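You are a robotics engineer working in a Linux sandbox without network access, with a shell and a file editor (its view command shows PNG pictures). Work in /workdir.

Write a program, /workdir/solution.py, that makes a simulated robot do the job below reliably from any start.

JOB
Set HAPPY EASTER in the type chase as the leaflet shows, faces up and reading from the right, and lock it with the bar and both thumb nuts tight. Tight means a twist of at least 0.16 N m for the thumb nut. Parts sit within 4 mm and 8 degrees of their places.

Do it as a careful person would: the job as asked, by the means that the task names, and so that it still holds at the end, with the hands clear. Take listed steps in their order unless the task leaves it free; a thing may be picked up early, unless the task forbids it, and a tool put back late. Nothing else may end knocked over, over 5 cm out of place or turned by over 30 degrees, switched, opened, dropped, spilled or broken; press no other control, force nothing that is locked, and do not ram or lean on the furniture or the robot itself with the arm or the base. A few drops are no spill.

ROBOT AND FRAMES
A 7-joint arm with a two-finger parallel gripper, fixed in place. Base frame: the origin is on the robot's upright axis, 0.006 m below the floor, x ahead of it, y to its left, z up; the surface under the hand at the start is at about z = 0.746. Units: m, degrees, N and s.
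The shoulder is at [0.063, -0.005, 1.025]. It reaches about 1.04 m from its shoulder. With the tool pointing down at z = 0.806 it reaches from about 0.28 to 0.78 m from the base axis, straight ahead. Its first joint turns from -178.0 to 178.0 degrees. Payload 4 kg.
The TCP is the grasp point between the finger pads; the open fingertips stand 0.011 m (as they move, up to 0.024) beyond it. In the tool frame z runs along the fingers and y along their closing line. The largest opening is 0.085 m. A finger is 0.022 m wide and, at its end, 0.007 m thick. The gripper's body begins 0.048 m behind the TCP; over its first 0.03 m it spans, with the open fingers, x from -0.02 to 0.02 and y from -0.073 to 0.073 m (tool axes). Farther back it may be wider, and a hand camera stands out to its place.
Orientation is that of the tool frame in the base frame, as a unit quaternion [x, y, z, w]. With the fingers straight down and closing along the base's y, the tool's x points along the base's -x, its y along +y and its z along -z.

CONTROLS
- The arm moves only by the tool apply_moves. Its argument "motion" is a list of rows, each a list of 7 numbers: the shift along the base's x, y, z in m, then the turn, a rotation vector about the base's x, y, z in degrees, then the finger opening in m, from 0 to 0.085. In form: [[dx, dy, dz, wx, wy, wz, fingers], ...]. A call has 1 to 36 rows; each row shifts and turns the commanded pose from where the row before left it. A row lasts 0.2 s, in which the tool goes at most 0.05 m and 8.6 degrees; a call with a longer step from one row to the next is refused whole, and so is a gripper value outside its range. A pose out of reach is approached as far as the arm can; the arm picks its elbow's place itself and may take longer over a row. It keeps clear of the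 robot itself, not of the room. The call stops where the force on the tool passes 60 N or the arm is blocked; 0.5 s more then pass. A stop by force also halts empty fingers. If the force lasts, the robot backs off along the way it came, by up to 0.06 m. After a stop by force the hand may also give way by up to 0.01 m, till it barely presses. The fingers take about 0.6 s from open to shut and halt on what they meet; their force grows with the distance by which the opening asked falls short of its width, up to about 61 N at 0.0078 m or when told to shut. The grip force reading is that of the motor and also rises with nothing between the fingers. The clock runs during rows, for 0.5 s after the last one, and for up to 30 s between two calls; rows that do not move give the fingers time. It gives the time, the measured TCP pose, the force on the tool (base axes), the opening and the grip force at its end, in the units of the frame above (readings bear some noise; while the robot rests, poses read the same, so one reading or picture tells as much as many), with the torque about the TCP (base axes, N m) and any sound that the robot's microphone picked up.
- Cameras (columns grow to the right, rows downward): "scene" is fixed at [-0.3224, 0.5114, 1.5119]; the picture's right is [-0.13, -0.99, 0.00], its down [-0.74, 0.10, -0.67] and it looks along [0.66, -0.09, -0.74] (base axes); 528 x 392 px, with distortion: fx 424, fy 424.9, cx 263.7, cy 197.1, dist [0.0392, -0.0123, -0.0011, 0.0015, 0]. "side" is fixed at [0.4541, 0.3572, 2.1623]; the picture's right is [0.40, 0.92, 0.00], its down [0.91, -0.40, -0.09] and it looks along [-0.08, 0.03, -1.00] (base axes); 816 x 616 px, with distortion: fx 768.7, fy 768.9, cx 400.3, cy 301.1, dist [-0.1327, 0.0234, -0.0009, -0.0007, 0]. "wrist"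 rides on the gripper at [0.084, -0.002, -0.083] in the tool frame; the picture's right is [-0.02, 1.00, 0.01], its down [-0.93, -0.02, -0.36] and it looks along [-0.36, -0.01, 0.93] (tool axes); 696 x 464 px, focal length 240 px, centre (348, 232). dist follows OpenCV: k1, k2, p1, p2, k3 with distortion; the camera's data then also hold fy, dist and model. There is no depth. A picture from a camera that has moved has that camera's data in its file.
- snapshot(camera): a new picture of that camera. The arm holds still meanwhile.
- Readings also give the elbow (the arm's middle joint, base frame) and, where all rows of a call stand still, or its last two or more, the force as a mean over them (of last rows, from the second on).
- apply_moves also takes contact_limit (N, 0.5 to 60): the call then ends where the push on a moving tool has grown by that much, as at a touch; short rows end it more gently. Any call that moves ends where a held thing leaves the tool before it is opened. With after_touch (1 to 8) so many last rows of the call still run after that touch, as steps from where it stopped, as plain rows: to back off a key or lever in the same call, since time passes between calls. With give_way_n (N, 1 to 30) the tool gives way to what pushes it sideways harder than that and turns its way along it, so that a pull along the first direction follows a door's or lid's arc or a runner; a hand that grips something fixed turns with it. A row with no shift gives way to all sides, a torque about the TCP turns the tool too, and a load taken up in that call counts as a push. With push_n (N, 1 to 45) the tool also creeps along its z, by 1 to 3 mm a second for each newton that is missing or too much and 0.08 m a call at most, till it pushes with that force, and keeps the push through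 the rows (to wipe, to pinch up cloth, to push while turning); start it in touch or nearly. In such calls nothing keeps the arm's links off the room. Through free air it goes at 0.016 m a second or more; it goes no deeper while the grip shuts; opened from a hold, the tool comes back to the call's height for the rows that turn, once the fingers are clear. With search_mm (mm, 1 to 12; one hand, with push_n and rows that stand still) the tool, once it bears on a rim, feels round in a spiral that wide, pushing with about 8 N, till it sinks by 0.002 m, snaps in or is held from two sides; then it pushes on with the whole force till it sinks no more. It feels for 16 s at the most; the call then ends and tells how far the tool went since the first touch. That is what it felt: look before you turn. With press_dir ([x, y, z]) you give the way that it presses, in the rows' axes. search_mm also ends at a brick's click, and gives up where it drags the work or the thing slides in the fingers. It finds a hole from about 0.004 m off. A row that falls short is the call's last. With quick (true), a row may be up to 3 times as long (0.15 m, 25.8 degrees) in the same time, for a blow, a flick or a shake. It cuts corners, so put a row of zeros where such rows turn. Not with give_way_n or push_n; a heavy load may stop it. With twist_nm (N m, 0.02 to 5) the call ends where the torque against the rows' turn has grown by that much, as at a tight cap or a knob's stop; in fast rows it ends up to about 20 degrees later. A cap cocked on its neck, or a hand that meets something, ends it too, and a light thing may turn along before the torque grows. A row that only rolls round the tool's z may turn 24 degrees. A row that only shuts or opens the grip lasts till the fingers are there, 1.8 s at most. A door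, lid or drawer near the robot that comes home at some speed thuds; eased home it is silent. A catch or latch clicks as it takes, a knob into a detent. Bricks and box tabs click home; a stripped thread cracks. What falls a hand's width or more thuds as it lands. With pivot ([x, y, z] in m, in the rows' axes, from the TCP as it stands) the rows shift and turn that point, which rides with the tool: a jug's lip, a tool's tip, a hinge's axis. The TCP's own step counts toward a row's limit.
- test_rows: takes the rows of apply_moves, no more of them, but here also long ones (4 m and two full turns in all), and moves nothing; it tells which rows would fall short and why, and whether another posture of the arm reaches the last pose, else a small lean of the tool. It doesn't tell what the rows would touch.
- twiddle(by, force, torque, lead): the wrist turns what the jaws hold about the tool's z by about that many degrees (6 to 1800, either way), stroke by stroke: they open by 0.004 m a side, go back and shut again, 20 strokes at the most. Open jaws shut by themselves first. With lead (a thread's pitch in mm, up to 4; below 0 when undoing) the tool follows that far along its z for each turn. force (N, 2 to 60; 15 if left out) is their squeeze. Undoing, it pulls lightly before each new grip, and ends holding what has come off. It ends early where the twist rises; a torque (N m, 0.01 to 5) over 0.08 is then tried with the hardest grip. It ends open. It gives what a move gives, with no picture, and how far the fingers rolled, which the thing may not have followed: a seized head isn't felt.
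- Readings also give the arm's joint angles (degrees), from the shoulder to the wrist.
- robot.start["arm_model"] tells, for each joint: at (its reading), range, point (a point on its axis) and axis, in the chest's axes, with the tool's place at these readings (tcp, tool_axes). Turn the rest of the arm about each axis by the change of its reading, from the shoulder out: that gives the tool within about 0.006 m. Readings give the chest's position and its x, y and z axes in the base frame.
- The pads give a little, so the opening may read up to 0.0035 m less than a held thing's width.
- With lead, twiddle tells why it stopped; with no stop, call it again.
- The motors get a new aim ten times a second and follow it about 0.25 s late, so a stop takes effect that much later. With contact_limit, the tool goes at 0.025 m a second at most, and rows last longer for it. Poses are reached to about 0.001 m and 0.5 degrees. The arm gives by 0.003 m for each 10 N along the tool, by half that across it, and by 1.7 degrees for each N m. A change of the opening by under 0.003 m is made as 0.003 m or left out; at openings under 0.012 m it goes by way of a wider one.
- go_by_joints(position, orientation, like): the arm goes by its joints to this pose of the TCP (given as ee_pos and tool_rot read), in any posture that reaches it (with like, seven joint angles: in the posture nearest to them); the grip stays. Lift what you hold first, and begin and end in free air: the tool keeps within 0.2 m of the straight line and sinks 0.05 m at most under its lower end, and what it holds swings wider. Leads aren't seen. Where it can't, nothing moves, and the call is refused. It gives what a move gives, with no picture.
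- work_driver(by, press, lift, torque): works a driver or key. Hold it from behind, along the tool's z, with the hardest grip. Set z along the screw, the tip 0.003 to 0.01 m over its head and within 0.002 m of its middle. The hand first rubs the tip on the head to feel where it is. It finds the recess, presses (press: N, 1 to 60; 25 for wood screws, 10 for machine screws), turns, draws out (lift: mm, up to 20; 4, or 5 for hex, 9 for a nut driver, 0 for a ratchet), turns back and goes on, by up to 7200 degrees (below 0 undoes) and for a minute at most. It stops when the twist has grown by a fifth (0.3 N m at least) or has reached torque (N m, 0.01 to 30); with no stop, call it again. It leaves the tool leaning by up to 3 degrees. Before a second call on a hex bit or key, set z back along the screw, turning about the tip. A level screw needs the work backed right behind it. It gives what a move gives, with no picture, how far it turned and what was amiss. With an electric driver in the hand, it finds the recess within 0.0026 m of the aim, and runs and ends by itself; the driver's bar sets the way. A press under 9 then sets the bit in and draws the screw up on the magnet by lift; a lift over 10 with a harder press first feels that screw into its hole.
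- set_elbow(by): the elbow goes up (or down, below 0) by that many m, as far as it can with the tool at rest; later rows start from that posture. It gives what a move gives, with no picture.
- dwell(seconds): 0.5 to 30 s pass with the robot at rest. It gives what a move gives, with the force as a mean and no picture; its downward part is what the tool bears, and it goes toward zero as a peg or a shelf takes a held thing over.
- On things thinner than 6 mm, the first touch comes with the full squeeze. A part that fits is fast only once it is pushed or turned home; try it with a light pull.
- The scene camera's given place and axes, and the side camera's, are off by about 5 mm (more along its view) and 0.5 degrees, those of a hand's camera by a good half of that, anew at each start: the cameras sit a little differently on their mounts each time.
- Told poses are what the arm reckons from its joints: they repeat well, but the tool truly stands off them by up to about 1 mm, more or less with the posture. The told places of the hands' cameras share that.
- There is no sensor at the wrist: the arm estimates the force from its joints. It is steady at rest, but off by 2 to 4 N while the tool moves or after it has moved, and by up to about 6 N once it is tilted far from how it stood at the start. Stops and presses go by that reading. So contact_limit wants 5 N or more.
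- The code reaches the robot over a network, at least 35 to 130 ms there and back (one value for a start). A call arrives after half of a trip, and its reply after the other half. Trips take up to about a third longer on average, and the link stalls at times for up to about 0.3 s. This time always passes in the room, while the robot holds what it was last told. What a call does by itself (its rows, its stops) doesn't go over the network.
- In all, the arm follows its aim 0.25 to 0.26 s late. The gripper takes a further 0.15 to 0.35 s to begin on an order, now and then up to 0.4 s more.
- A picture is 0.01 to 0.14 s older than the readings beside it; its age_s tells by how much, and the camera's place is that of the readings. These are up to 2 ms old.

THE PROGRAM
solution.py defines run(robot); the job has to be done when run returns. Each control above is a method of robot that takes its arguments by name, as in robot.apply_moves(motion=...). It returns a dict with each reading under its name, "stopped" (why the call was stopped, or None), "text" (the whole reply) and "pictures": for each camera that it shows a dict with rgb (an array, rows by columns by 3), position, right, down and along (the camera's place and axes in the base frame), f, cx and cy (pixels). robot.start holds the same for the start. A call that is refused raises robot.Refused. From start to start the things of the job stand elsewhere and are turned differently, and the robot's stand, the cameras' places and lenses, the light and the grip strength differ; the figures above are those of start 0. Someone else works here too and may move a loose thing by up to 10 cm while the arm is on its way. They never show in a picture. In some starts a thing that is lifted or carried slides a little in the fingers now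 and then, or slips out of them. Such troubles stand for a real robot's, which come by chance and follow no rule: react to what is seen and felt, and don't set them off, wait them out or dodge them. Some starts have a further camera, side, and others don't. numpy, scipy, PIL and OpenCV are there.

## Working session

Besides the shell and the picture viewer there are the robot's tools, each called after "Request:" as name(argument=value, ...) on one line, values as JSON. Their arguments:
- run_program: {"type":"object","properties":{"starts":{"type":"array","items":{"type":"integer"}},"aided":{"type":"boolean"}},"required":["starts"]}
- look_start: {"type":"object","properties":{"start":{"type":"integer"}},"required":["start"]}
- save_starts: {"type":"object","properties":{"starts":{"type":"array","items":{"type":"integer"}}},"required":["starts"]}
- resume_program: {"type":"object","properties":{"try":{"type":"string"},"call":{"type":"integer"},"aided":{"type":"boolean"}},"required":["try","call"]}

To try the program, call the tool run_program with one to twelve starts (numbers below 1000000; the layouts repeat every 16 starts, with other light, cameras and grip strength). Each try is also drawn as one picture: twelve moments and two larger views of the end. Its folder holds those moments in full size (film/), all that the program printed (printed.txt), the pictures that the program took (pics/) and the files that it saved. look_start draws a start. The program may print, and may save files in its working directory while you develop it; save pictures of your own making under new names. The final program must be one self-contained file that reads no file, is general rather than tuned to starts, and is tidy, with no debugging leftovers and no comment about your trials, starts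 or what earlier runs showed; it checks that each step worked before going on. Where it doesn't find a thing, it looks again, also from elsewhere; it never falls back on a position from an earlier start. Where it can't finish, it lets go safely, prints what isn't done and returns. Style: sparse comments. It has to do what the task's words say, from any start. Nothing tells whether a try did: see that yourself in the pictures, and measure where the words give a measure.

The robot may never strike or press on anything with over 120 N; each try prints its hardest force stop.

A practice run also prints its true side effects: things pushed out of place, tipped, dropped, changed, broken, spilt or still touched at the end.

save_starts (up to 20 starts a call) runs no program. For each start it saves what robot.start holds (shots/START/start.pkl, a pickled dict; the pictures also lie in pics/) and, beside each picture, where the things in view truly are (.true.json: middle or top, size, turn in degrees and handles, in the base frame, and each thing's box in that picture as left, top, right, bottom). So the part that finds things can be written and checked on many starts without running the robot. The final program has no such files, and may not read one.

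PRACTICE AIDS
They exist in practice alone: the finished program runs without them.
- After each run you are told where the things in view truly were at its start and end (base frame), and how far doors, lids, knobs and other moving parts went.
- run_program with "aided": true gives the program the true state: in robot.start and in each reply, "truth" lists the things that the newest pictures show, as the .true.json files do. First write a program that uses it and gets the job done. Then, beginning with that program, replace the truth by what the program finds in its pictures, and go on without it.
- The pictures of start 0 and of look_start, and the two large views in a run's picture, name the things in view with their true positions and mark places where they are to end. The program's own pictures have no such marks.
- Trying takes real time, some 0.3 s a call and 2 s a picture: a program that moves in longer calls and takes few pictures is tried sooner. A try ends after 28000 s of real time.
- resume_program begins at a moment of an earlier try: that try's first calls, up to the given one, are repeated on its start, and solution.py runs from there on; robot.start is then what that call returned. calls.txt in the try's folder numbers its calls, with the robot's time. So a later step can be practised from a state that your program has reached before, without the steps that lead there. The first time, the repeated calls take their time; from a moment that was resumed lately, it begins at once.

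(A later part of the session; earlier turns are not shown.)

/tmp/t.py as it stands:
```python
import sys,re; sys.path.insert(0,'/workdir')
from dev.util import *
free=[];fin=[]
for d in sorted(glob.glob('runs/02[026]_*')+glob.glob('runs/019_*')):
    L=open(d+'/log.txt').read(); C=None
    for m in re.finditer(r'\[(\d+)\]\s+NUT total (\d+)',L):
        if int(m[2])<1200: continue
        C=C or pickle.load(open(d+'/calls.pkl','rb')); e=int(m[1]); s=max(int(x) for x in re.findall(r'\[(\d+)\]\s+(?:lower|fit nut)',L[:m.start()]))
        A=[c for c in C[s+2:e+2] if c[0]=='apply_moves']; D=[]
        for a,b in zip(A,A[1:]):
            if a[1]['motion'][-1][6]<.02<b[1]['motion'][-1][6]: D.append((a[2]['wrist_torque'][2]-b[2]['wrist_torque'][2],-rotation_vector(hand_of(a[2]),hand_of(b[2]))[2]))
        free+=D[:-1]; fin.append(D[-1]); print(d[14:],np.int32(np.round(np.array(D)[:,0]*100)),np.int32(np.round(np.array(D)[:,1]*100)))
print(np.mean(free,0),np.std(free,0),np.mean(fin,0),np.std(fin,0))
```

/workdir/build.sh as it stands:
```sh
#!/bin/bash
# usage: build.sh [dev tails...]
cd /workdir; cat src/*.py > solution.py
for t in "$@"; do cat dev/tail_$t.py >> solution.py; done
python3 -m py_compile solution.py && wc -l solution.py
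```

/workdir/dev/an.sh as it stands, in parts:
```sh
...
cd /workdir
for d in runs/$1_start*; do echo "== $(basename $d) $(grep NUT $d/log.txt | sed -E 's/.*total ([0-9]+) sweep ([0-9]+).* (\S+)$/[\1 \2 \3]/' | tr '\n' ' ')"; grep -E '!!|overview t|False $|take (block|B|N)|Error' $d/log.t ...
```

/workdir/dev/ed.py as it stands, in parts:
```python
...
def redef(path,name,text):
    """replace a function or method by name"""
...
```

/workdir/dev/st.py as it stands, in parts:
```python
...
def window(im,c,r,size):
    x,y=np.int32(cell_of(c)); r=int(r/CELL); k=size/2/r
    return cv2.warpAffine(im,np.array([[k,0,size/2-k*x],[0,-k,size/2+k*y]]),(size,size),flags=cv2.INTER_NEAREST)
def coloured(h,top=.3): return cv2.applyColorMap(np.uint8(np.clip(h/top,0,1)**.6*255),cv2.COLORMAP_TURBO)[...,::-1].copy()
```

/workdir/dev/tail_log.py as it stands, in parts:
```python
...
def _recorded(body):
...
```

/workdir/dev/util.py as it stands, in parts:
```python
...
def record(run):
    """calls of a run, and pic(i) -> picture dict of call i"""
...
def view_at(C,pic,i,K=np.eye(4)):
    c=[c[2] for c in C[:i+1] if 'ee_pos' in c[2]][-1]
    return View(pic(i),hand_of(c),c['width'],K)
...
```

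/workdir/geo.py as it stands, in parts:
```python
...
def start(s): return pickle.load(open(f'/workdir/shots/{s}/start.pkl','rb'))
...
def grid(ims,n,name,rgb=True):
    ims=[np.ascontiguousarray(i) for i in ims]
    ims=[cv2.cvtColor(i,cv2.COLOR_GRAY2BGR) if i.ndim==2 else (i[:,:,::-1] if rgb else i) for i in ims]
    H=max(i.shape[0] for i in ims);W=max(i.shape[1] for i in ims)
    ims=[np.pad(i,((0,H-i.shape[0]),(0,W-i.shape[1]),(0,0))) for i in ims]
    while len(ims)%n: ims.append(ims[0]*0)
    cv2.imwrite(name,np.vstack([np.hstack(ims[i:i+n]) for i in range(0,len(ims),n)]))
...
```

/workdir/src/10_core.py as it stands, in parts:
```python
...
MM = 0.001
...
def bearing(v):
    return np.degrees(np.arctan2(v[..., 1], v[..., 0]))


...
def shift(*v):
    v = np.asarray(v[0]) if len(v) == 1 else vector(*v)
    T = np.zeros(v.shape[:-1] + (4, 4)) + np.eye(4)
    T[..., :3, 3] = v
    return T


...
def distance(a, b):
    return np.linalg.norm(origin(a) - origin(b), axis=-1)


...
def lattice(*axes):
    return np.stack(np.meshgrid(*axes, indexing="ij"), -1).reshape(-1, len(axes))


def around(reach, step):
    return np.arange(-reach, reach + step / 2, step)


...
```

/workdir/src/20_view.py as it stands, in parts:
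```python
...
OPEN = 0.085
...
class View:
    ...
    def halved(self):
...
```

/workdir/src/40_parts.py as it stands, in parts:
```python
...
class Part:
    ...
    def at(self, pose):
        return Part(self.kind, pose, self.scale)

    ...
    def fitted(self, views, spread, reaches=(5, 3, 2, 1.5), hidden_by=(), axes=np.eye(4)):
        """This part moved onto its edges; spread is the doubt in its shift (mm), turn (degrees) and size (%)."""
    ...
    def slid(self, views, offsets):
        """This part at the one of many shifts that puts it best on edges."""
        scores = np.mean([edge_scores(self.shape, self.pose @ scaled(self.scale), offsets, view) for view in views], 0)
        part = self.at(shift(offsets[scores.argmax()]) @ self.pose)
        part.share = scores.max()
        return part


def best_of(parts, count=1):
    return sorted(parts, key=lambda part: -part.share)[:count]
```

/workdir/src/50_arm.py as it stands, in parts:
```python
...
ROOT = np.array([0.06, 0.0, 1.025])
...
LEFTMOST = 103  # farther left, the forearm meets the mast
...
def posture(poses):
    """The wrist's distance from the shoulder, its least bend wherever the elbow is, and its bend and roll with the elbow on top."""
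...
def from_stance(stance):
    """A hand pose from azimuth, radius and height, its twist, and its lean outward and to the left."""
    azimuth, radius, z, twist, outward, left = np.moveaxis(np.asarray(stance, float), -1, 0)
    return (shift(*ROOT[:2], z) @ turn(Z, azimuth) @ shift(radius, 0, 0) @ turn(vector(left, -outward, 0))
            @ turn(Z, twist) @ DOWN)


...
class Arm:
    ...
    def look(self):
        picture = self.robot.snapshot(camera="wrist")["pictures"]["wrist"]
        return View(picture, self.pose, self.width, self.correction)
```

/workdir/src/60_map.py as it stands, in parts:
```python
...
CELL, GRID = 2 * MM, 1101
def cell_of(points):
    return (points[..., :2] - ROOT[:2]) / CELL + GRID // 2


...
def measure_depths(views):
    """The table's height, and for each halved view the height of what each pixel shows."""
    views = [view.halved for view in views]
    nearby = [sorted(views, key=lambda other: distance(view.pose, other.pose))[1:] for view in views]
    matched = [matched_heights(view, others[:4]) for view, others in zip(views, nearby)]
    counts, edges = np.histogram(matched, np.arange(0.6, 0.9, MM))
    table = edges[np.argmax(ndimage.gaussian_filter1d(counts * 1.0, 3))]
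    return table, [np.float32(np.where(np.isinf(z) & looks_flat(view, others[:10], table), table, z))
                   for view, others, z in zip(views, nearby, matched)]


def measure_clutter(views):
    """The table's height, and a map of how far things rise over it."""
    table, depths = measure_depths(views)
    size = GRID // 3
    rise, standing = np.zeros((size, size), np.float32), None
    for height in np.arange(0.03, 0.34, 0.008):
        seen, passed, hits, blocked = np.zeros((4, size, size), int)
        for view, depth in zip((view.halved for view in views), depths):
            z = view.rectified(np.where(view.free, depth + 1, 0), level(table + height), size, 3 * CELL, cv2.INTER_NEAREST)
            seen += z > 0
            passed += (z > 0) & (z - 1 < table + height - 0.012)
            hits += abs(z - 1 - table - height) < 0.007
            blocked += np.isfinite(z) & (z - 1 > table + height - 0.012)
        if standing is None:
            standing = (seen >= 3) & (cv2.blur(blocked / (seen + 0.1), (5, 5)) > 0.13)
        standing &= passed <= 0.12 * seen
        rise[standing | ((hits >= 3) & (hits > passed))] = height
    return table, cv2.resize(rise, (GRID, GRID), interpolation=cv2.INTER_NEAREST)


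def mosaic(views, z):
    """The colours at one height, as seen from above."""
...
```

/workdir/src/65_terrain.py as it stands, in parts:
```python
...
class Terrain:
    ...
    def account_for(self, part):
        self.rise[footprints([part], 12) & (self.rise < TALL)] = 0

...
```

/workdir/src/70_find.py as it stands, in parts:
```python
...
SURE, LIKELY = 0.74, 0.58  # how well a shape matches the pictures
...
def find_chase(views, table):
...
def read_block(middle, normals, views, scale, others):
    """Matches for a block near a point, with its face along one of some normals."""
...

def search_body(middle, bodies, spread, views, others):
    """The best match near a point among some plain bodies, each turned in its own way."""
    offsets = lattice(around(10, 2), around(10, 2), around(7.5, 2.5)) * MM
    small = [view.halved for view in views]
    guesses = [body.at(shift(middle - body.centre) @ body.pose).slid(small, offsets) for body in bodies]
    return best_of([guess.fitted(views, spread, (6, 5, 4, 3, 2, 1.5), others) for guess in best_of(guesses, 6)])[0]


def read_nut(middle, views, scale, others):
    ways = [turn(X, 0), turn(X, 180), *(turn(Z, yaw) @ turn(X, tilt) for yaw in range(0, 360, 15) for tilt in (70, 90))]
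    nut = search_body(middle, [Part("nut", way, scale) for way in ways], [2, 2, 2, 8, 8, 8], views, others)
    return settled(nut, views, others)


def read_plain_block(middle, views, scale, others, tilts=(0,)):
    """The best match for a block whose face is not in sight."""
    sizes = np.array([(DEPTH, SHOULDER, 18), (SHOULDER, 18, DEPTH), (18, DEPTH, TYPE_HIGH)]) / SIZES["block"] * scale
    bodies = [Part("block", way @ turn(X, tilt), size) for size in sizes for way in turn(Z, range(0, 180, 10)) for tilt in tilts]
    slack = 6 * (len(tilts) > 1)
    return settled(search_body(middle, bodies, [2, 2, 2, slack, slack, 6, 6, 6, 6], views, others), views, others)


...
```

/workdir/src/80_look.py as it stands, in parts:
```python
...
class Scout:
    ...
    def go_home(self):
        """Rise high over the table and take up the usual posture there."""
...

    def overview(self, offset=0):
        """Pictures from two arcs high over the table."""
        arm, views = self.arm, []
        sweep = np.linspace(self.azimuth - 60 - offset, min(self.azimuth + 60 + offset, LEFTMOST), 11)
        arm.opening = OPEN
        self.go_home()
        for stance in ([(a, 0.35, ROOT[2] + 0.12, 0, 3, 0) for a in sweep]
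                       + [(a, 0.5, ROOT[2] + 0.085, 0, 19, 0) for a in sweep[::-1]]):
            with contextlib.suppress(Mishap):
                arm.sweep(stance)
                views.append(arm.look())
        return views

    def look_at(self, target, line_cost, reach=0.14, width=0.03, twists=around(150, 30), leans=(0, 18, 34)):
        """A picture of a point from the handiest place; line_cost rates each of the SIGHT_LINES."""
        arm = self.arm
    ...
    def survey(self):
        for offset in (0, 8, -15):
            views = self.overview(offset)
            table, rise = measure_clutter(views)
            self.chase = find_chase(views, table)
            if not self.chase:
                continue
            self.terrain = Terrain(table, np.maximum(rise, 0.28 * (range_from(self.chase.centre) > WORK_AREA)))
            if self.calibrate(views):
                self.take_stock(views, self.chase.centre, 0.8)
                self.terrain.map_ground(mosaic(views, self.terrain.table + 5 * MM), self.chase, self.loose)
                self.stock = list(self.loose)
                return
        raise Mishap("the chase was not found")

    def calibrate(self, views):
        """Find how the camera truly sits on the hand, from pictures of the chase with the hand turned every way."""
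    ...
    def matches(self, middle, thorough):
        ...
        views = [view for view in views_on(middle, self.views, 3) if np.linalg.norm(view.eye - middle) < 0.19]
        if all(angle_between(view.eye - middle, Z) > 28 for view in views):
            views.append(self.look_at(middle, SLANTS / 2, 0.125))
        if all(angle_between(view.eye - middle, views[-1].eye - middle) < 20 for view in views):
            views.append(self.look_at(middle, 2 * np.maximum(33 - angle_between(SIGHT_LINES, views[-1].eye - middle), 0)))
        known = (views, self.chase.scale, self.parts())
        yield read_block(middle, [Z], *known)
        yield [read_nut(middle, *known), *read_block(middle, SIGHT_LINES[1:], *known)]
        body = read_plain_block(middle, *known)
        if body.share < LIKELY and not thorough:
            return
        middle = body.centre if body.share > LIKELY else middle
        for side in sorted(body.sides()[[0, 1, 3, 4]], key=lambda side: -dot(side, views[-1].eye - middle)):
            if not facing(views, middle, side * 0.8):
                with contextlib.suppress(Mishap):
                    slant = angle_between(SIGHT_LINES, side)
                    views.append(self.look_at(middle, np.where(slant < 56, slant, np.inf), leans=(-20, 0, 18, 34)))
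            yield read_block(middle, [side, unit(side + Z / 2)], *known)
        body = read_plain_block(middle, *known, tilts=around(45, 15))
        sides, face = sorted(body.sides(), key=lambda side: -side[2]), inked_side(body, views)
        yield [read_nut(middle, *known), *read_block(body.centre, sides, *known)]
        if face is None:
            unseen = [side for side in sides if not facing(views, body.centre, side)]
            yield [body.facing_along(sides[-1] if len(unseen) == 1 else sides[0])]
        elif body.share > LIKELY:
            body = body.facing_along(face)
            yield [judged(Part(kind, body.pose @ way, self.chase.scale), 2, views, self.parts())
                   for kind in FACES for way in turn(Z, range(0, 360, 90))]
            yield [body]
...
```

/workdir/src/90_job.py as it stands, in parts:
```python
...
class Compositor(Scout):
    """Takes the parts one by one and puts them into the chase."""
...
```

View /workdir/v/a.jpg

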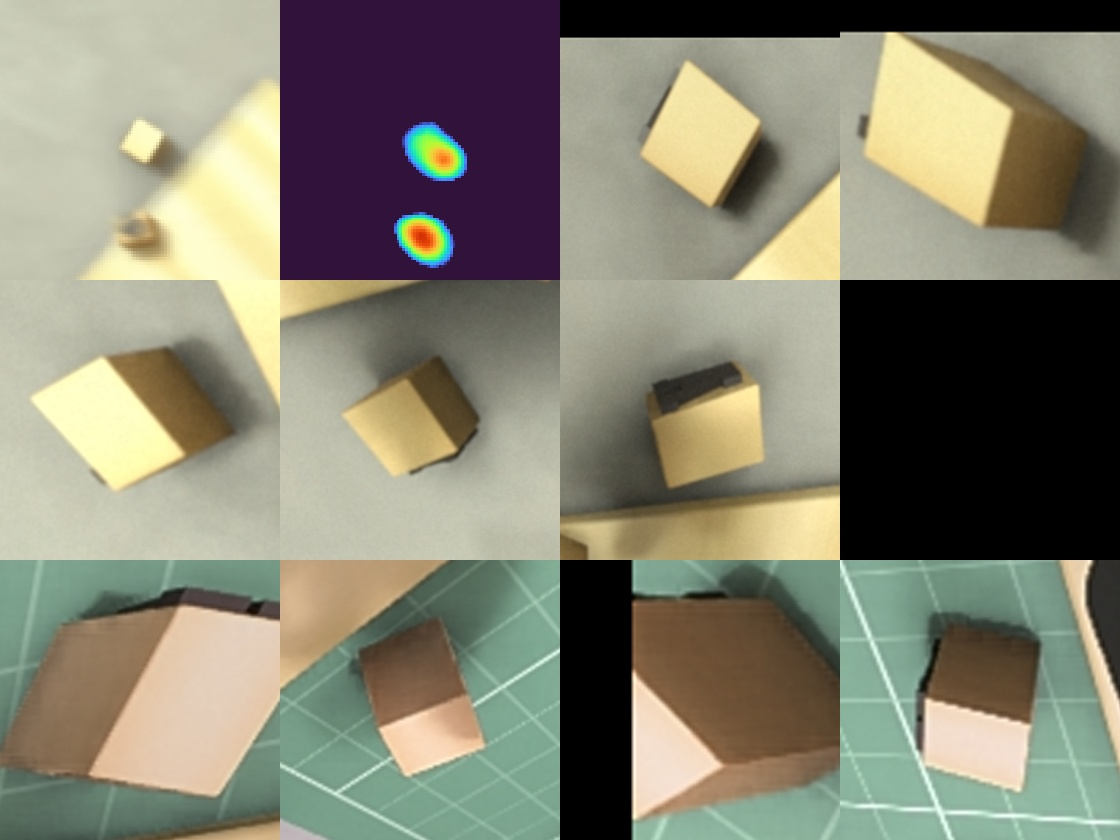

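```bash
cd /workdir && python3 - <<'EOF'
from dev.ed import *
redef('70','search_body','''
def search_body(middle, bodies, spread, views, others, reach):
    """The best match within some mm of a point among some plain bodies, each turned in its own way."""
    offsets = lattice(around(reach, 2), around(reach, 2), around(7.5, 2.5)) * MM
    for other in others:
        offsets = offsets[(np.linalg.norm(middle + offsets - other.centre, axis=1) > 12 * MM) | (abs(offsets).max(1) < 11 * MM)]
    small = [view.halved for view in views]
    guesses = [body.at(shift(middle - body.centre) @ body.pose).slid(small, offsets) for body in bodies]
    return best_of([guess.fitted(views, spread, (6, 5, 4, 3, 2, 1.5), others) for guess in best_of(guesses, 6)])[0]
''')
sub('70','def read_nut(middle, views, scale, others):','def read_nut(middle, views, scale, others, reach=10):',
 '[2, 2, 2, 8, 8, 8], views, others)','[2, 2, 2, 8, 8, 8], views, others, reach)',
 'def read_plain_block(middle, views, scale, others, tilts=(0,)):','def read_plain_block(middle, views, scale, others, reach=10, tilts=(0,)):',
 '6, 6, 6, 6], views, others), views, others)','6, 6, 6, 6], views, others, reach), views, others)')
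sub('80','''        body = read_plain_block(middle, *known)
        if body.share < LIKELY and not thorough:
''','''        body = read_plain_block(middle, *known)
        if body.share < SURE and (beside := read_plain_block(middle, *known, reach=24)).share > SURE:
            body = beside  # what stood out may have been its shadow
        if body.share < LIKELY and not thorough:
''','yield [read_nut(middle, *known), *read_block(body.centre, sides, *known)]','yield [read_nut(middle, *known, reach=20), *read_block(body.centre, sides, *known)]')
redef('80','overview','''
    def overview(self, offset=0):
        """Pictures from three arcs high over the table."""
        arm, views = self.arm, []
        sweep = np.linspace(self.azimuth - 60 - offset, min(self.azimuth + 60 + offset, LEFTMOST), 21)
        arm.opening = OPEN
        self.go_home()
        for stance in ([(a, 0.35, ROOT[2] + 0.12, 0, 3, 0) for a in sweep[::2]]
                       + [(a, 0.5, ROOT[2] + 0.085, 0, 19, 0) for a in sweep[::-2]]
                       + [(a, 0.52, ROOT[2] + 0.12, 0, 45, 0) for a in sweep[1::2]]):
            with contextlib.suppress(Mishap):
                arm.sweep(stance)
                views.append(arm.look())
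        return views
''')
sub('80','''            if self.calibrate(views):
''','''            if self.calibrate(views):
                self.terrain.account_for(self.chase)
''')
EOF
cat > dev/tail_survey.py <<'EOF'

def _survey_only(robot):
    scene = robot.start["pictures"]["scene"]
    eye, along = np.array(scene["position"]), np.array(scene["along"])
    job = Compositor(Arm(robot), float(bearing(eye + along * (0.75 - eye[2]) / along[2] - ROOT)))
    job.overview(); job.go_home()
    _pickle.dump(([], np.eye(4)), open("fits.pkl", "wb"))
run = _recorded(_survey_only)
EOF
python3 - <<'EOF'
from dev.util import *
for s in ((30,.52,1.145,0,45,0),(30,.52,1.145,0,40,0),(30,.5,1.11,0,19,0),(30,.52,1.11,0,45,0)): print(np.round(posture(from_stance(s)),2))
EOF
time python3 -m dev.ident 034_start70006 128 316 489; ./build.sh log job survey
```

```text
[ 0.45 29.89 29.89 -0.  ]
[ 0.48 38.34 38.34 -0.  ]
[ 0.55 64.77 64.77 -0.  ]
[ 0.43 23.18 23.18 -0.  ]
128 was egg(42.9 632.5 763.3 yaw -53.4 tilt 57.5) s0.60  now ('block', array([ 20.3, 642. , 758.7]), 90, 0.78, array([1.187, 0.968, 1.034])) table 747.7
316 was daisy(17.7 630.6 782.5 yaw 154.2 tilt 89.4) s0.59  now ('block', array([ 20.3, 642. , 758.4]), 90, 0.87, array([1.189, 0.97 , 1.044])) table 747.7
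489 was None  now ('block', array([ 20.3, 642. , 758.6]), 90, 0.84, array([1.19 , 0.962, 1.044])) table 747.7
2122 solution.py
real	1m2.582s
user	1m2.230s
sys	0m0.248s
```

Request:
run_program(starts=[70000,70006,70007,70011,70014])

```text
start 70000: the program ran to its end; ended at 71 s after 69 calls; force stops 0; side effects: none; picture: runs/035_start70000/film.png
truly, at the start (base frame, m): type chase middle [0.435, 0.503, 0.76], turned -102.0 degrees; daisy ornament block middle [0.255, 0.823, 0.758], turned -58.0 degrees; letter h block middle [0.304, 0.679, 0.766], turned 99.0 degrees; letter a block middle [0.575, 0.123, 0.766], turned 1.0 degrees; letter p block middle [0.522, 0.217, 0.766], turned 17.0 degrees; letter p block middle [0.129, 0.695, 0.766], turned 30.0 degrees; letter y block middle [0.297, 0.563, 0.766], turned -39.0 degrees; daisy ornament block middle [0.652, 0.426, 0.758], turned -43.0 degrees; letter e block middle [0.341, 0.763, 0.758], turned 29.0 degrees; letter a block middle [0.7, 0.347, 0.758], turned -65.0 degrees; letter s block middle [0.022, 0.643, 0.758], turned 115.0 degrees; letter t block middle [0.419, 0.186, 0.758], turned -70.0 degrees; letter e block middle [0.214, 0.589, 0.766], turned 31.0 degrees; letter r block middle [0.456, 0.153, 0.758], turned 32.0 degrees; egg ornament block middle [0.359, 0.72, 0.758], turned 111.0 degrees; lock bar middle [0.605, 0.324, 0.76], turned 128.0 degrees
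truly, at the end (base frame, m): type chase middle [0.435, 0.503, 0.76], turned -102.0 degrees; daisy ornament block middle [0.255, 0.823, 0.758], turned -58.0 degrees; letter h block middle [0.304, 0.679, 0.766], turned 99.0 degrees; letter a block middle [0.575, 0.123, 0.766], turned 1.0 degrees; letter p block middle [0.522, 0.217, 0.766], turned 17.0 degrees; letter p block middle [0.129, 0.695, 0.766], turned 30.0 degrees; letter y block middle [0.297, 0.563, 0.766], turned -39.0 degrees; daisy ornament block middle [0.652, 0.426, 0.758], turned -43.0 degrees; letter e block middle [0.341, 0.763, 0.758], turned 29.0 degrees; letter a block middle [0.7, 0.347, 0.758], turned -65.0 degrees; letter s block middle [0.022, 0.643, 0.758], turned 115.0 degrees; letter t block middle [0.419, 0.186, 0.758], turned -70.0 degrees; letter e block middle [0.214, 0.589, 0.766], turned 31.0 degrees; letter r block middle [0.456, 0.153, 0.758], turned 32.0 degrees; egg ornament block middle [0.359, 0.72, 0.758], turned 111.0 degrees; lock bar middle [0.605, 0.324, 0.76], turned 128.0 degrees

start 70006: the program ran to its end; ended at 67 s after 69 calls; force stops 0; side effects: none; picture: runs/035_start70006/film.png
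truly, at the start (base frame, m): type chase middle [0.342, 0.381, 0.762], turned 44.0 degrees; daisy ornament block middle [0.203, 0.421, 0.756], turned 101.0 degrees; letter h block middle [0.4, 0.104, 0.76], turned 49.0 degrees; letter a block middle [0.01, 0.648, 0.758], turned -134.0 degrees; letter p block middle [0.232, 0.506, 0.768], turned 33.0 degrees; letter p block middle [0.694, 0.262, 0.76], turned 100.0 degrees; letter y block middle [0.562, 0.124, 0.768], turned -12.0 degrees; daisy ornament block middle [0.349, 0.156, 0.76], turned -142.0 degrees; letter e block middle [0.247, 0.627, 0.76], turned 165.0 degrees; letter a block middle [0.473, 0.212, 0.768], turned 85.0 degrees; letter s block middle [0.015, 0.433, 0.76], turned -137.0 degrees; letter t block middle [0.143, 0.449, 0.768], turned 57.0 degrees; letter e block middle [0.176, 0.706, 0.76], turned 41.0 degrees; letter r block middle [0.569, 0.382, 0.76], turned -146.0 degrees; egg ornament block middle [0.008, 0.583, 0.768], turned 102.0 degrees; lock bar middle [0.604, 0.26, 0.762], turned -53.0 degrees
truly, at the end (base frame, m): type chase middle [0.342, 0.381, 0.762], turned 44.0 degrees; daisy ornament block middle [0.203, 0.421, 0.756], turned 101.0 degrees; letter h block middle [0.4, 0.104, 0.76], turned 49.0 degrees; letter a block middle [0.01, 0.648, 0.758], turned -134.0 degrees; letter p block middle [0.232, 0.506, 0.768], turned 33.0 degrees; letter p block middle [0.694, 0.262, 0.76], turned 100.0 degrees; letter y block middle [0.562, 0.124, 0.768], turned -12.0 degrees; daisy ornament block middle [0.349, 0.156, 0.76], turned -142.0 degrees; letter e block middle [0.247, 0.627, 0.76], turned 165.0 degrees; letter a block middle [0.473, 0.212, 0.768], turned 85.0 degrees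; letter s block middle [0.015, 0.433, 0.76], turned -137.0 degrees; letter t block middle [0.143, 0.449, 0.768], turned 57.0 degrees; letter e block middle [0.176, 0.706, 0.76], turned 41.0 degrees; letter r block middle [0.569, 0.382, 0.76], turned -146.0 degrees; egg ornament block middle [0.008, 0.583, 0.768], turned 102.0 degrees; lock bar middle [0.604, 0.26, 0.762], turned -53.0 degrees

start 70007: the program ran to its end; ended at 66 s after 69 calls; force stops 0; side effects: none; picture: runs/035_start70007/film.png
truly, at the start (base frame, m): type chase middle [0.608, 0.138, 0.743], turned -91.0 degrees; daisy ornament block middle [0.339, 0.324, 0.742], turned -111.0 degrees; letter h block middle [0.361, -0.121, 0.742], turned -27.0 degrees; letter a block middle [0.354, 0.266, 0.742], turned 143.0 degrees; letter p block middle [0.342, 0.37, 0.742], turned -162.0 degrees; letter p block middle [0.684, -0.026, 0.742], turned 99.0 degrees; letter y block middle [0.488, 0.519, 0.749], turned 171.0 degrees; daisy ornament block middle [0.544, 0.433, 0.749], turned 109.0 degrees; letter e block middle [0.457, -0.117, 0.749], turned 26.0 degrees; letter a block middle [0.533, -0.252, 0.749], turned -83.0 degrees; letter s block middle [0.401, 0.489, 0.749], turned -31.0 degrees; letter t block middle [0.406, -0.067, 0.749], turned 51.0 degrees; letter e block middle [0.315, 0.435, 0.742], turned 142.0 degrees; letter r block middle [0.672, -0.132, 0.742], turned -24.0 degrees; egg ornament block middle [0.581, 0.304, 0.749], turned -15.0 degrees; lock bar middle [0.604, -0.14, 0.744], turned 113.0 degrees
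truly, at the end (base frame, m): type chase middle [0.608, 0.138, 0.743], turned -91.0 degrees; daisy ornament block middle [0.339, 0.324, 0.742], turned -111.0 degrees; letter h block middle [0.361, -0.121, 0.742], turned -27.0 degrees; letter a block middle [0.354, 0.266, 0.742], turned 143.0 degrees; letter p block middle [0.342, 0.37, 0.742], turned -162.0 degrees; letter p block middle [0.684, -0.026, 0.742], turned 99.0 degrees; letter y block middle [0.488, 0.519, 0.749], turned 171.0 degrees; daisy ornament block middle [0.544, 0.433, 0.749], turned 109.0 degrees; letter e block middle [0.457, -0.117, 0.749], turned 26.0 degrees; letter a block middle [0.533, -0.252, 0.749], turned -83.0 degrees; letter s block middle [0.401, 0.489, 0.749], turned -31.0 degrees; letter t block middle [0.406, -0.067, 0.749], turned 51.0 degrees; letter e block middle [0.315, 0.435, 0.742], turned 142.0 degrees; letter r block middle [0.672, -0.132, 0.742], turned -24.0 degrees; egg ornament block middle [0.581, 0.304, 0.749], turned -15.0 degrees; lock bar middle [0.604, -0.14, 0.744], turned 113.0 degrees

start 70011: the program ran to its end; ended at 68 s after 69 calls; force stops 0; side effects: none; picture: runs/035_start70011/film.png
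truly, at the start (base frame, m): type chase middle [0.604, 0.065, 0.751], turned 114.0 degrees; daisy ornament block middle [0.37, 0.248, 0.749], turned -78.0 degrees; letter h block middle [0.519, -0.302, 0.758], turned 112.0 degrees; letter a block middle [0.696, 0.46, 0.749], turned 144.0 degrees; letter p block middle [0.365, 0.366, 0.749], turned 37.0 degrees; letter p block middle [0.345, -0.147, 0.749], turned 108.0 degrees; letter y block middle [0.672, 0.229, 0.749], turned -6.0 degrees; daisy ornament block middle [0.354, -0.065, 0.749], turned 58.0 degrees; letter e block middle [0.372, 0.455, 0.749], turned 71.0 degrees; letter a block middle [0.345, -0.297, 0.749], turned 144.0 degrees; letter s block middle [0.569, 0.434, 0.758], turned -97.0 degrees; letter t block middle [0.515, -0.098, 0.758], turned 113.0 degrees; letter e block middle [0.432, 0.274, 0.758], turned 170.0 degrees; letter r block middle [0.575, -0.107, 0.758], turned 166.0 degrees; egg ornament block middle [0.65, 0.377, 0.749], turned 143.0 degrees; lock bar middle [0.677, -0.225, 0.749], turned 29.0 degrees
truly, at the end (base frame, m): type chase middle [0.604, 0.065, 0.751], turned 114.0 degrees; daisy ornament block middle [0.37, 0.248, 0.749], turned -78.0 degrees; letter h block middle [0.519, -0.302, 0.758], turned 112.0 degrees; letter a block middle [0.696, 0.46, 0.749], turned 144.0 degrees; letter p block middle [0.365, 0.366, 0.749], turned 37.0 degrees; letter p block middle [0.345, -0.147, 0.749], turned 108.0 degrees; letter y block middle [0.672, 0.229, 0.749], turned -6.0 degrees; daisy ornament block middle [0.354, -0.065, 0.749], turned 58.0 degrees; letter e block middle [0.372, 0.455, 0.749], turned 71.0 degrees; letter a block middle [0.345, -0.297, 0.749],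 turned 144.0 degrees; letter s block middle [0.569, 0.434, 0.758], turned -97.0 degrees; letter t block middle [0.515, -0.098, 0.758], turned 113.0 degrees; letter e block middle [0.432, 0.274, 0.758], turned 170.0 degrees; letter r block middle [0.575, -0.107, 0.758], turned 166.0 degrees; egg ornament block middle [0.65, 0.377, 0.749], turned 143.0 degrees; lock bar middle [0.677, -0.225, 0.749], turned 29.0 degrees

start 70014: the program ran to its end; ended at 69 s after 69 calls; force stops 0; side effects: none; picture: runs/035_start70014/film.png
truly, at the start (base frame, m): type chase middle [0.338, 0.438, 0.751], turned -150.0 degrees; daisy ornament block middle [0.129, 0.473, 0.746], turned 15.0 degrees; letter h block middle [0.59, 0.139, 0.749], turned 125.0 degrees; letter a block middle [0.302, 0.682, 0.749], turned 79.0 degrees; letter p block middle [0.162, 0.568, 0.758], turned -164.0 degrees; letter p block middle [0.647, 0.323, 0.75], turned 146.0 degrees; letter y block middle [0.202, 0.77, 0.749], turned -160.0 degrees; daisy ornament block middle [0.348, 0.17, 0.749], turned -2.0 degrees; letter e block middle [0.497, 0.396, 0.758], turned 164.0 degrees; letter a block middle [0.572, 0.419, 0.749], turned -170.0 degrees; letter s block middle [0.018, 0.698, 0.758], turned -13.0 degrees; letter t block middle [0.384, 0.353, 0.747], turned 146.0 degrees; letter e block middle [0.053, 0.482, 0.749], turned -81.0 degrees; letter r block middle [0.099, 0.706, 0.758], turned -43.0 degrees; egg ornament block middle [-0.052, 0.607, 0.749], turned -117.0 degrees; lock bar middle [0.542, 0.316, 0.752], turned 148.0 degrees
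truly, at the end (base frame, m): type chase middle [0.338, 0.438, 0.751], turned -150.0 degrees; daisy ornament block middle [0.129, 0.473, 0.746], turned 15.0 degrees; letter h block middle [0.59, 0.139, 0.749], turned 125.0 degrees; letter a block middle [0.302, 0.682, 0.749], turned 79.0 degrees; letter p block middle [0.162, 0.568, 0.758], turned -164.0 degrees; letter p block middle [0.647, 0.323, 0.75], turned 146.0 degrees; letter y block middle [0.202, 0.77, 0.749], turned -160.0 degrees; daisy ornament block middle [0.348, 0.17, 0.749], turned -2.0 degrees; letter e block middle [0.497, 0.396, 0.758], turned 164.0 degrees; letter a block middle [0.572, 0.419, 0.749], turned -170.0 degrees; letter s block middle [0.018, 0.698, 0.758], turned -13.0 degrees; letter t block middle [0.384, 0.353, 0.747], turned 146.0 degrees; letter e block middle [0.053, 0.482, 0.749], turned -81.0 degrees; letter r block middle [0.099, 0.706, 0.758], turned -43.0 degrees; egg ornament block middle [-0.052, 0.607, 0.749], turned -117.0 degrees; lock bar middle [0.542, 0.316, 0.752], turned 148.0 degrees
```

```bash
cd /workdir; cat > dev/maps.py <<'EOF'
from dev.st import *
from multiprocessing import Pool
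def one(d):
    run=os.path.basename(d); C,pic=record(run); V=[view_at(C,pic,i) for i in sorted(pic.files)[2:34]]
    t=time.time(); table,rise=measure_clutter(V); ch=find_chase(V,table); print(run,len(V),round(table,4),ch and (ch.centre,round(ch.share,2)),round(time.time()-t))
    M=cv2.getRotationMatrix2D(tuple(cell_of(ch.centre)),bearing(ch.centre-ROOT)-90,1)
    return [window(cv2.warpAffine(x,M,(GRID,GRID)),ch.centre,.62,400) for x in (np.uint8(mosaic(V,table+.015)),coloured(rise))]
with Pool(4) as p: ims=sum(p.map(one,sorted(d for n in sys.argv[1:] for d in glob.glob(f'/workdir/runs/{n}*'))),[])
grid(ims,4,'v/a.jpg')
EOF
nproc; python3 -m dev.maps 035
```

```text
2
035_start70007 32 0.733 (array([0.6105, 0.1392, 0.7428]), 0.0) 41
035_start70006 32 0.748 (array([0.3381, 0.3827, 0.7613]), np.float64(0.62)) 41
035_start70000 32 0.747 (array([0.4367, 0.5089, 0.7656]), 0.0) 41
035_start70014 32 0.737 (array([0.3376, 0.4394, 0.7508]), 0.0) 19
```

View /workdir/v/a.jpg

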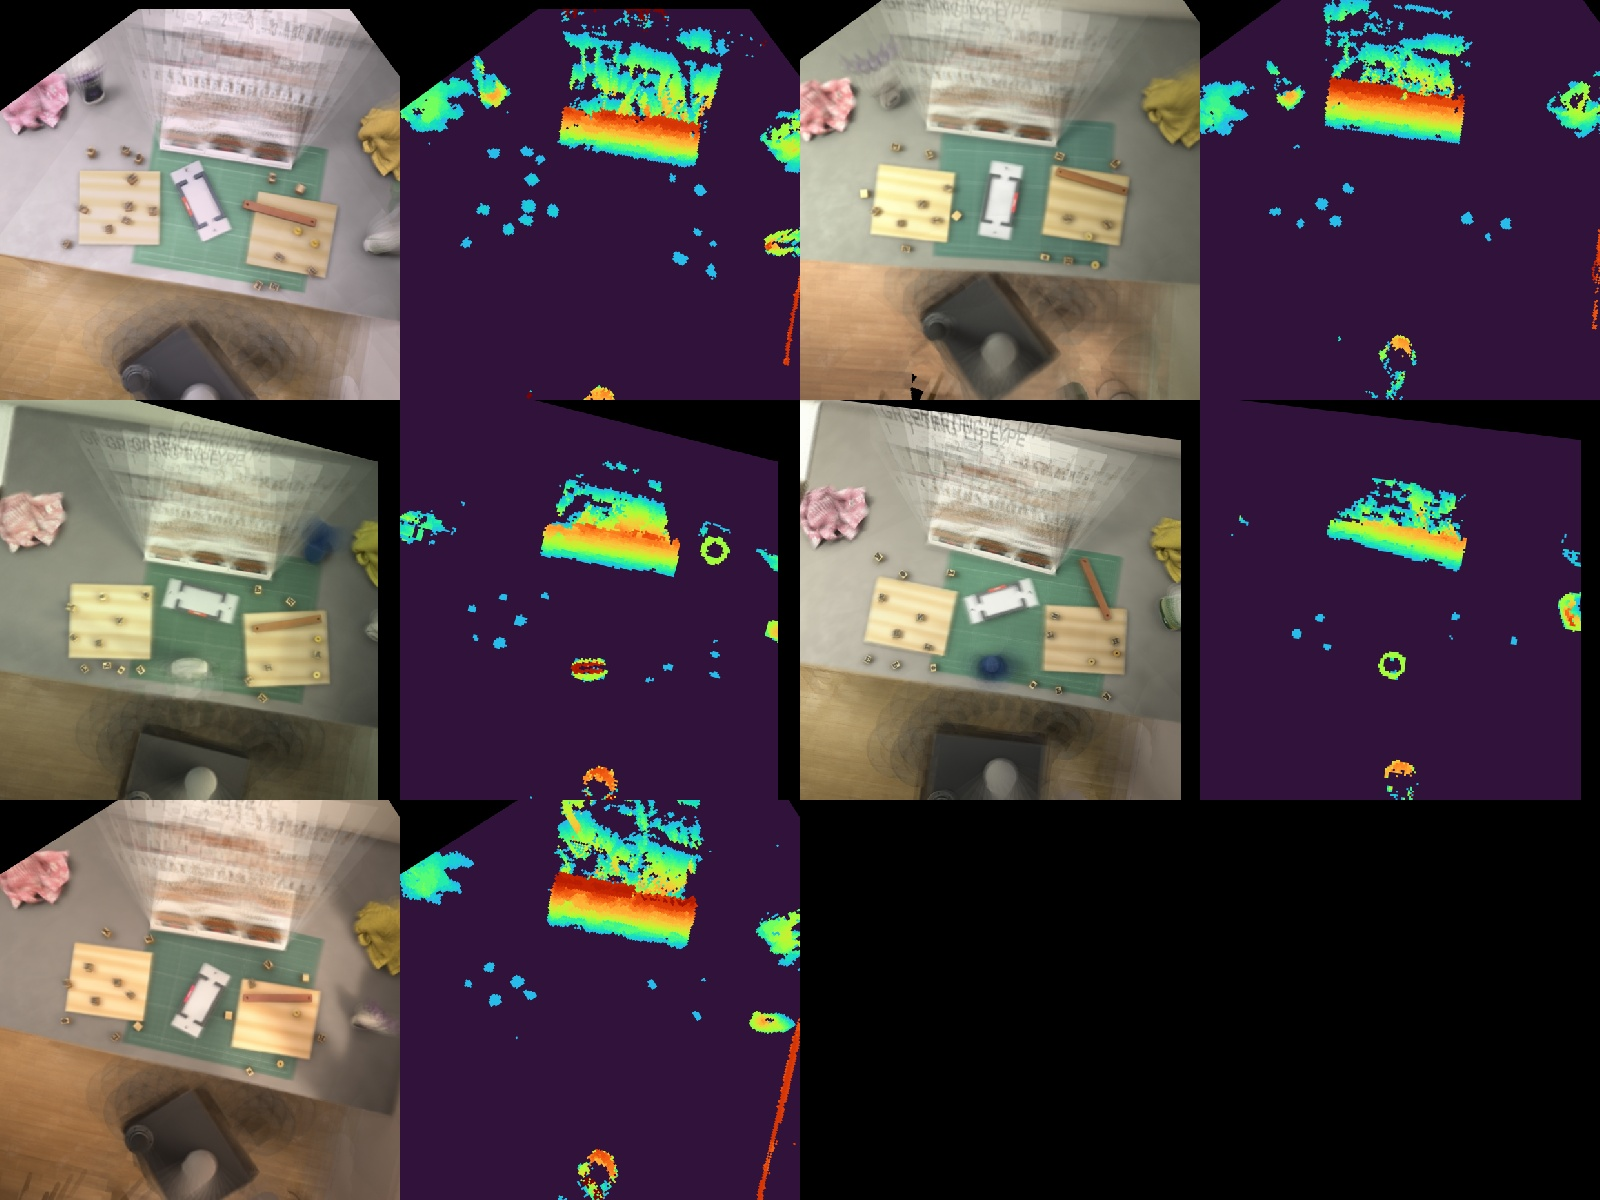

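```bash
cd /workdir && cat > /tmp/a.py <<'EOF'
from dev.st import *
run='035_start70011'; C,pic=record(run); V=[view_at(C,pic,i) for i in sorted(pic.files)[2:34]]
table,D=measure_depths(V); ims=[]
for i in (16,25,26,27,28,29):
    z=D[i]; c=coloured(np.where(np.isfinite(z),z-table,0)); c[np.isinf(z)]=0; c[z==np.float32(table)]=(160,160,160); c[z<table-.03]=(255,0,255)
    ims+=[V[i].halved.rgb,c]
grid(ims,4,'v/a.jpg')
EOF
python3 - < /tmp/a.py
```

```text
(no output)
```

View /workdir/v/a.jpg

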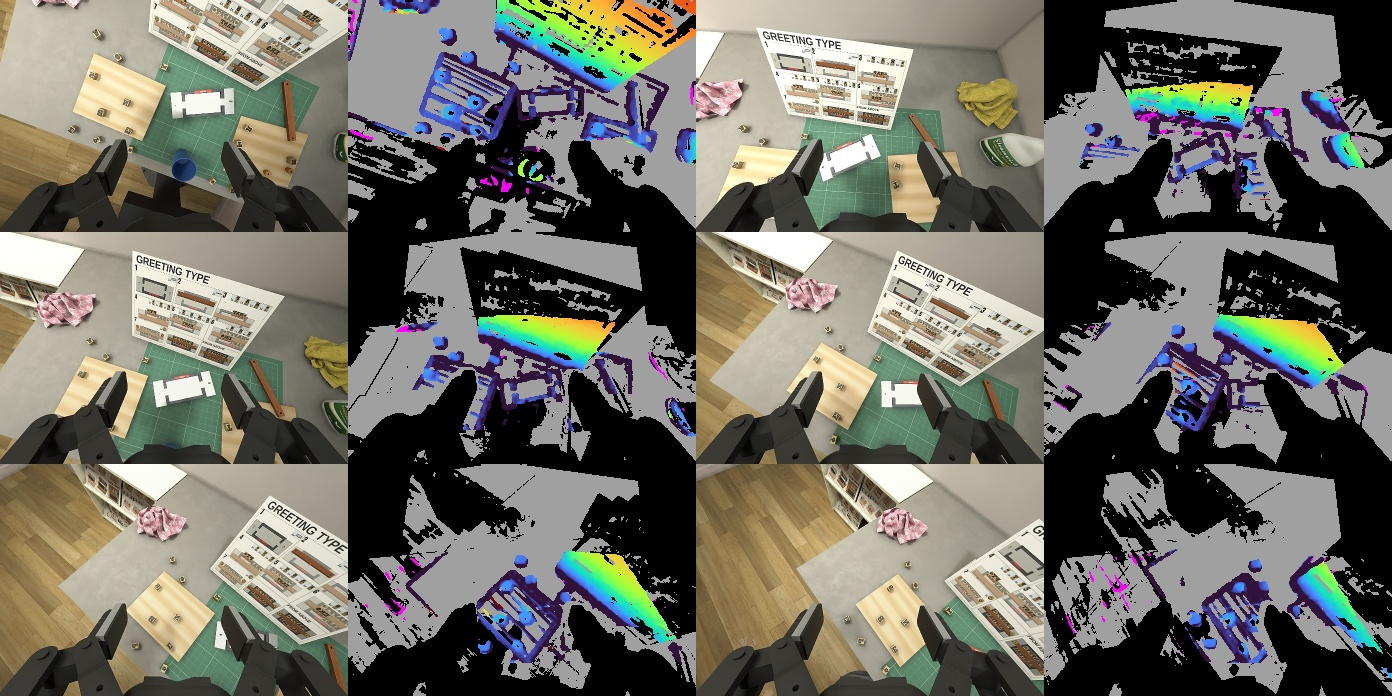

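```bash
cd /workdir && python3 - <<'EOF'
from dev.ed import *
sub('60','''    views = [view.halved for view in views]
    nearby = [sorted(views, key=lambda other: distance(view.pose, other.pose))[1:] for view in views]
''','''    views, ahead = [view.halved for view in views], shift(0, 0, 0.2)
    nearby = [sorted(views, key=lambda other: distance(view.pose @ ahead, other.pose @ ahead))[1:] for view in views]
''','''    """The table's height, and a map of how far things rise over it."""''','''    """The table's height, and a map of how far things rise over it; what is out of sight counts as tall."""''',
'''        rise[standing | ((hits >= 3) & (hits > passed))] = height
''','''        if height < 0.1:
            unseen = seen < 3
        rise[standing | unseen | ((hits >= 3) & (hits > passed))] = height
''')
EOF
sed -i 's/Pool(4)/Pool(2)/; s/round(time.time()-t))/round(time.time()-t),flush=True)/' dev/maps.py; python3 -m dev.maps 035
```

```text
035_start70006 32 0.748 (array([0.3381, 0.3827, 0.7613]), np.float64(0.62)) 23
035_start70000 32 0.747 (array([0.4367, 0.5089, 0.7656]), 0.0) 23
035_start70007 32 0.733 (array([0.6105, 0.1392, 0.7428]), 0.0) 23
035_start70011 32 0.747 (array([0.6033, 0.0633, 0.7546]), np.float64(0.87)) 23
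035_start70014 32 0.738 (array([0.3376, 0.4394, 0.7508]), 0.0) 18
```

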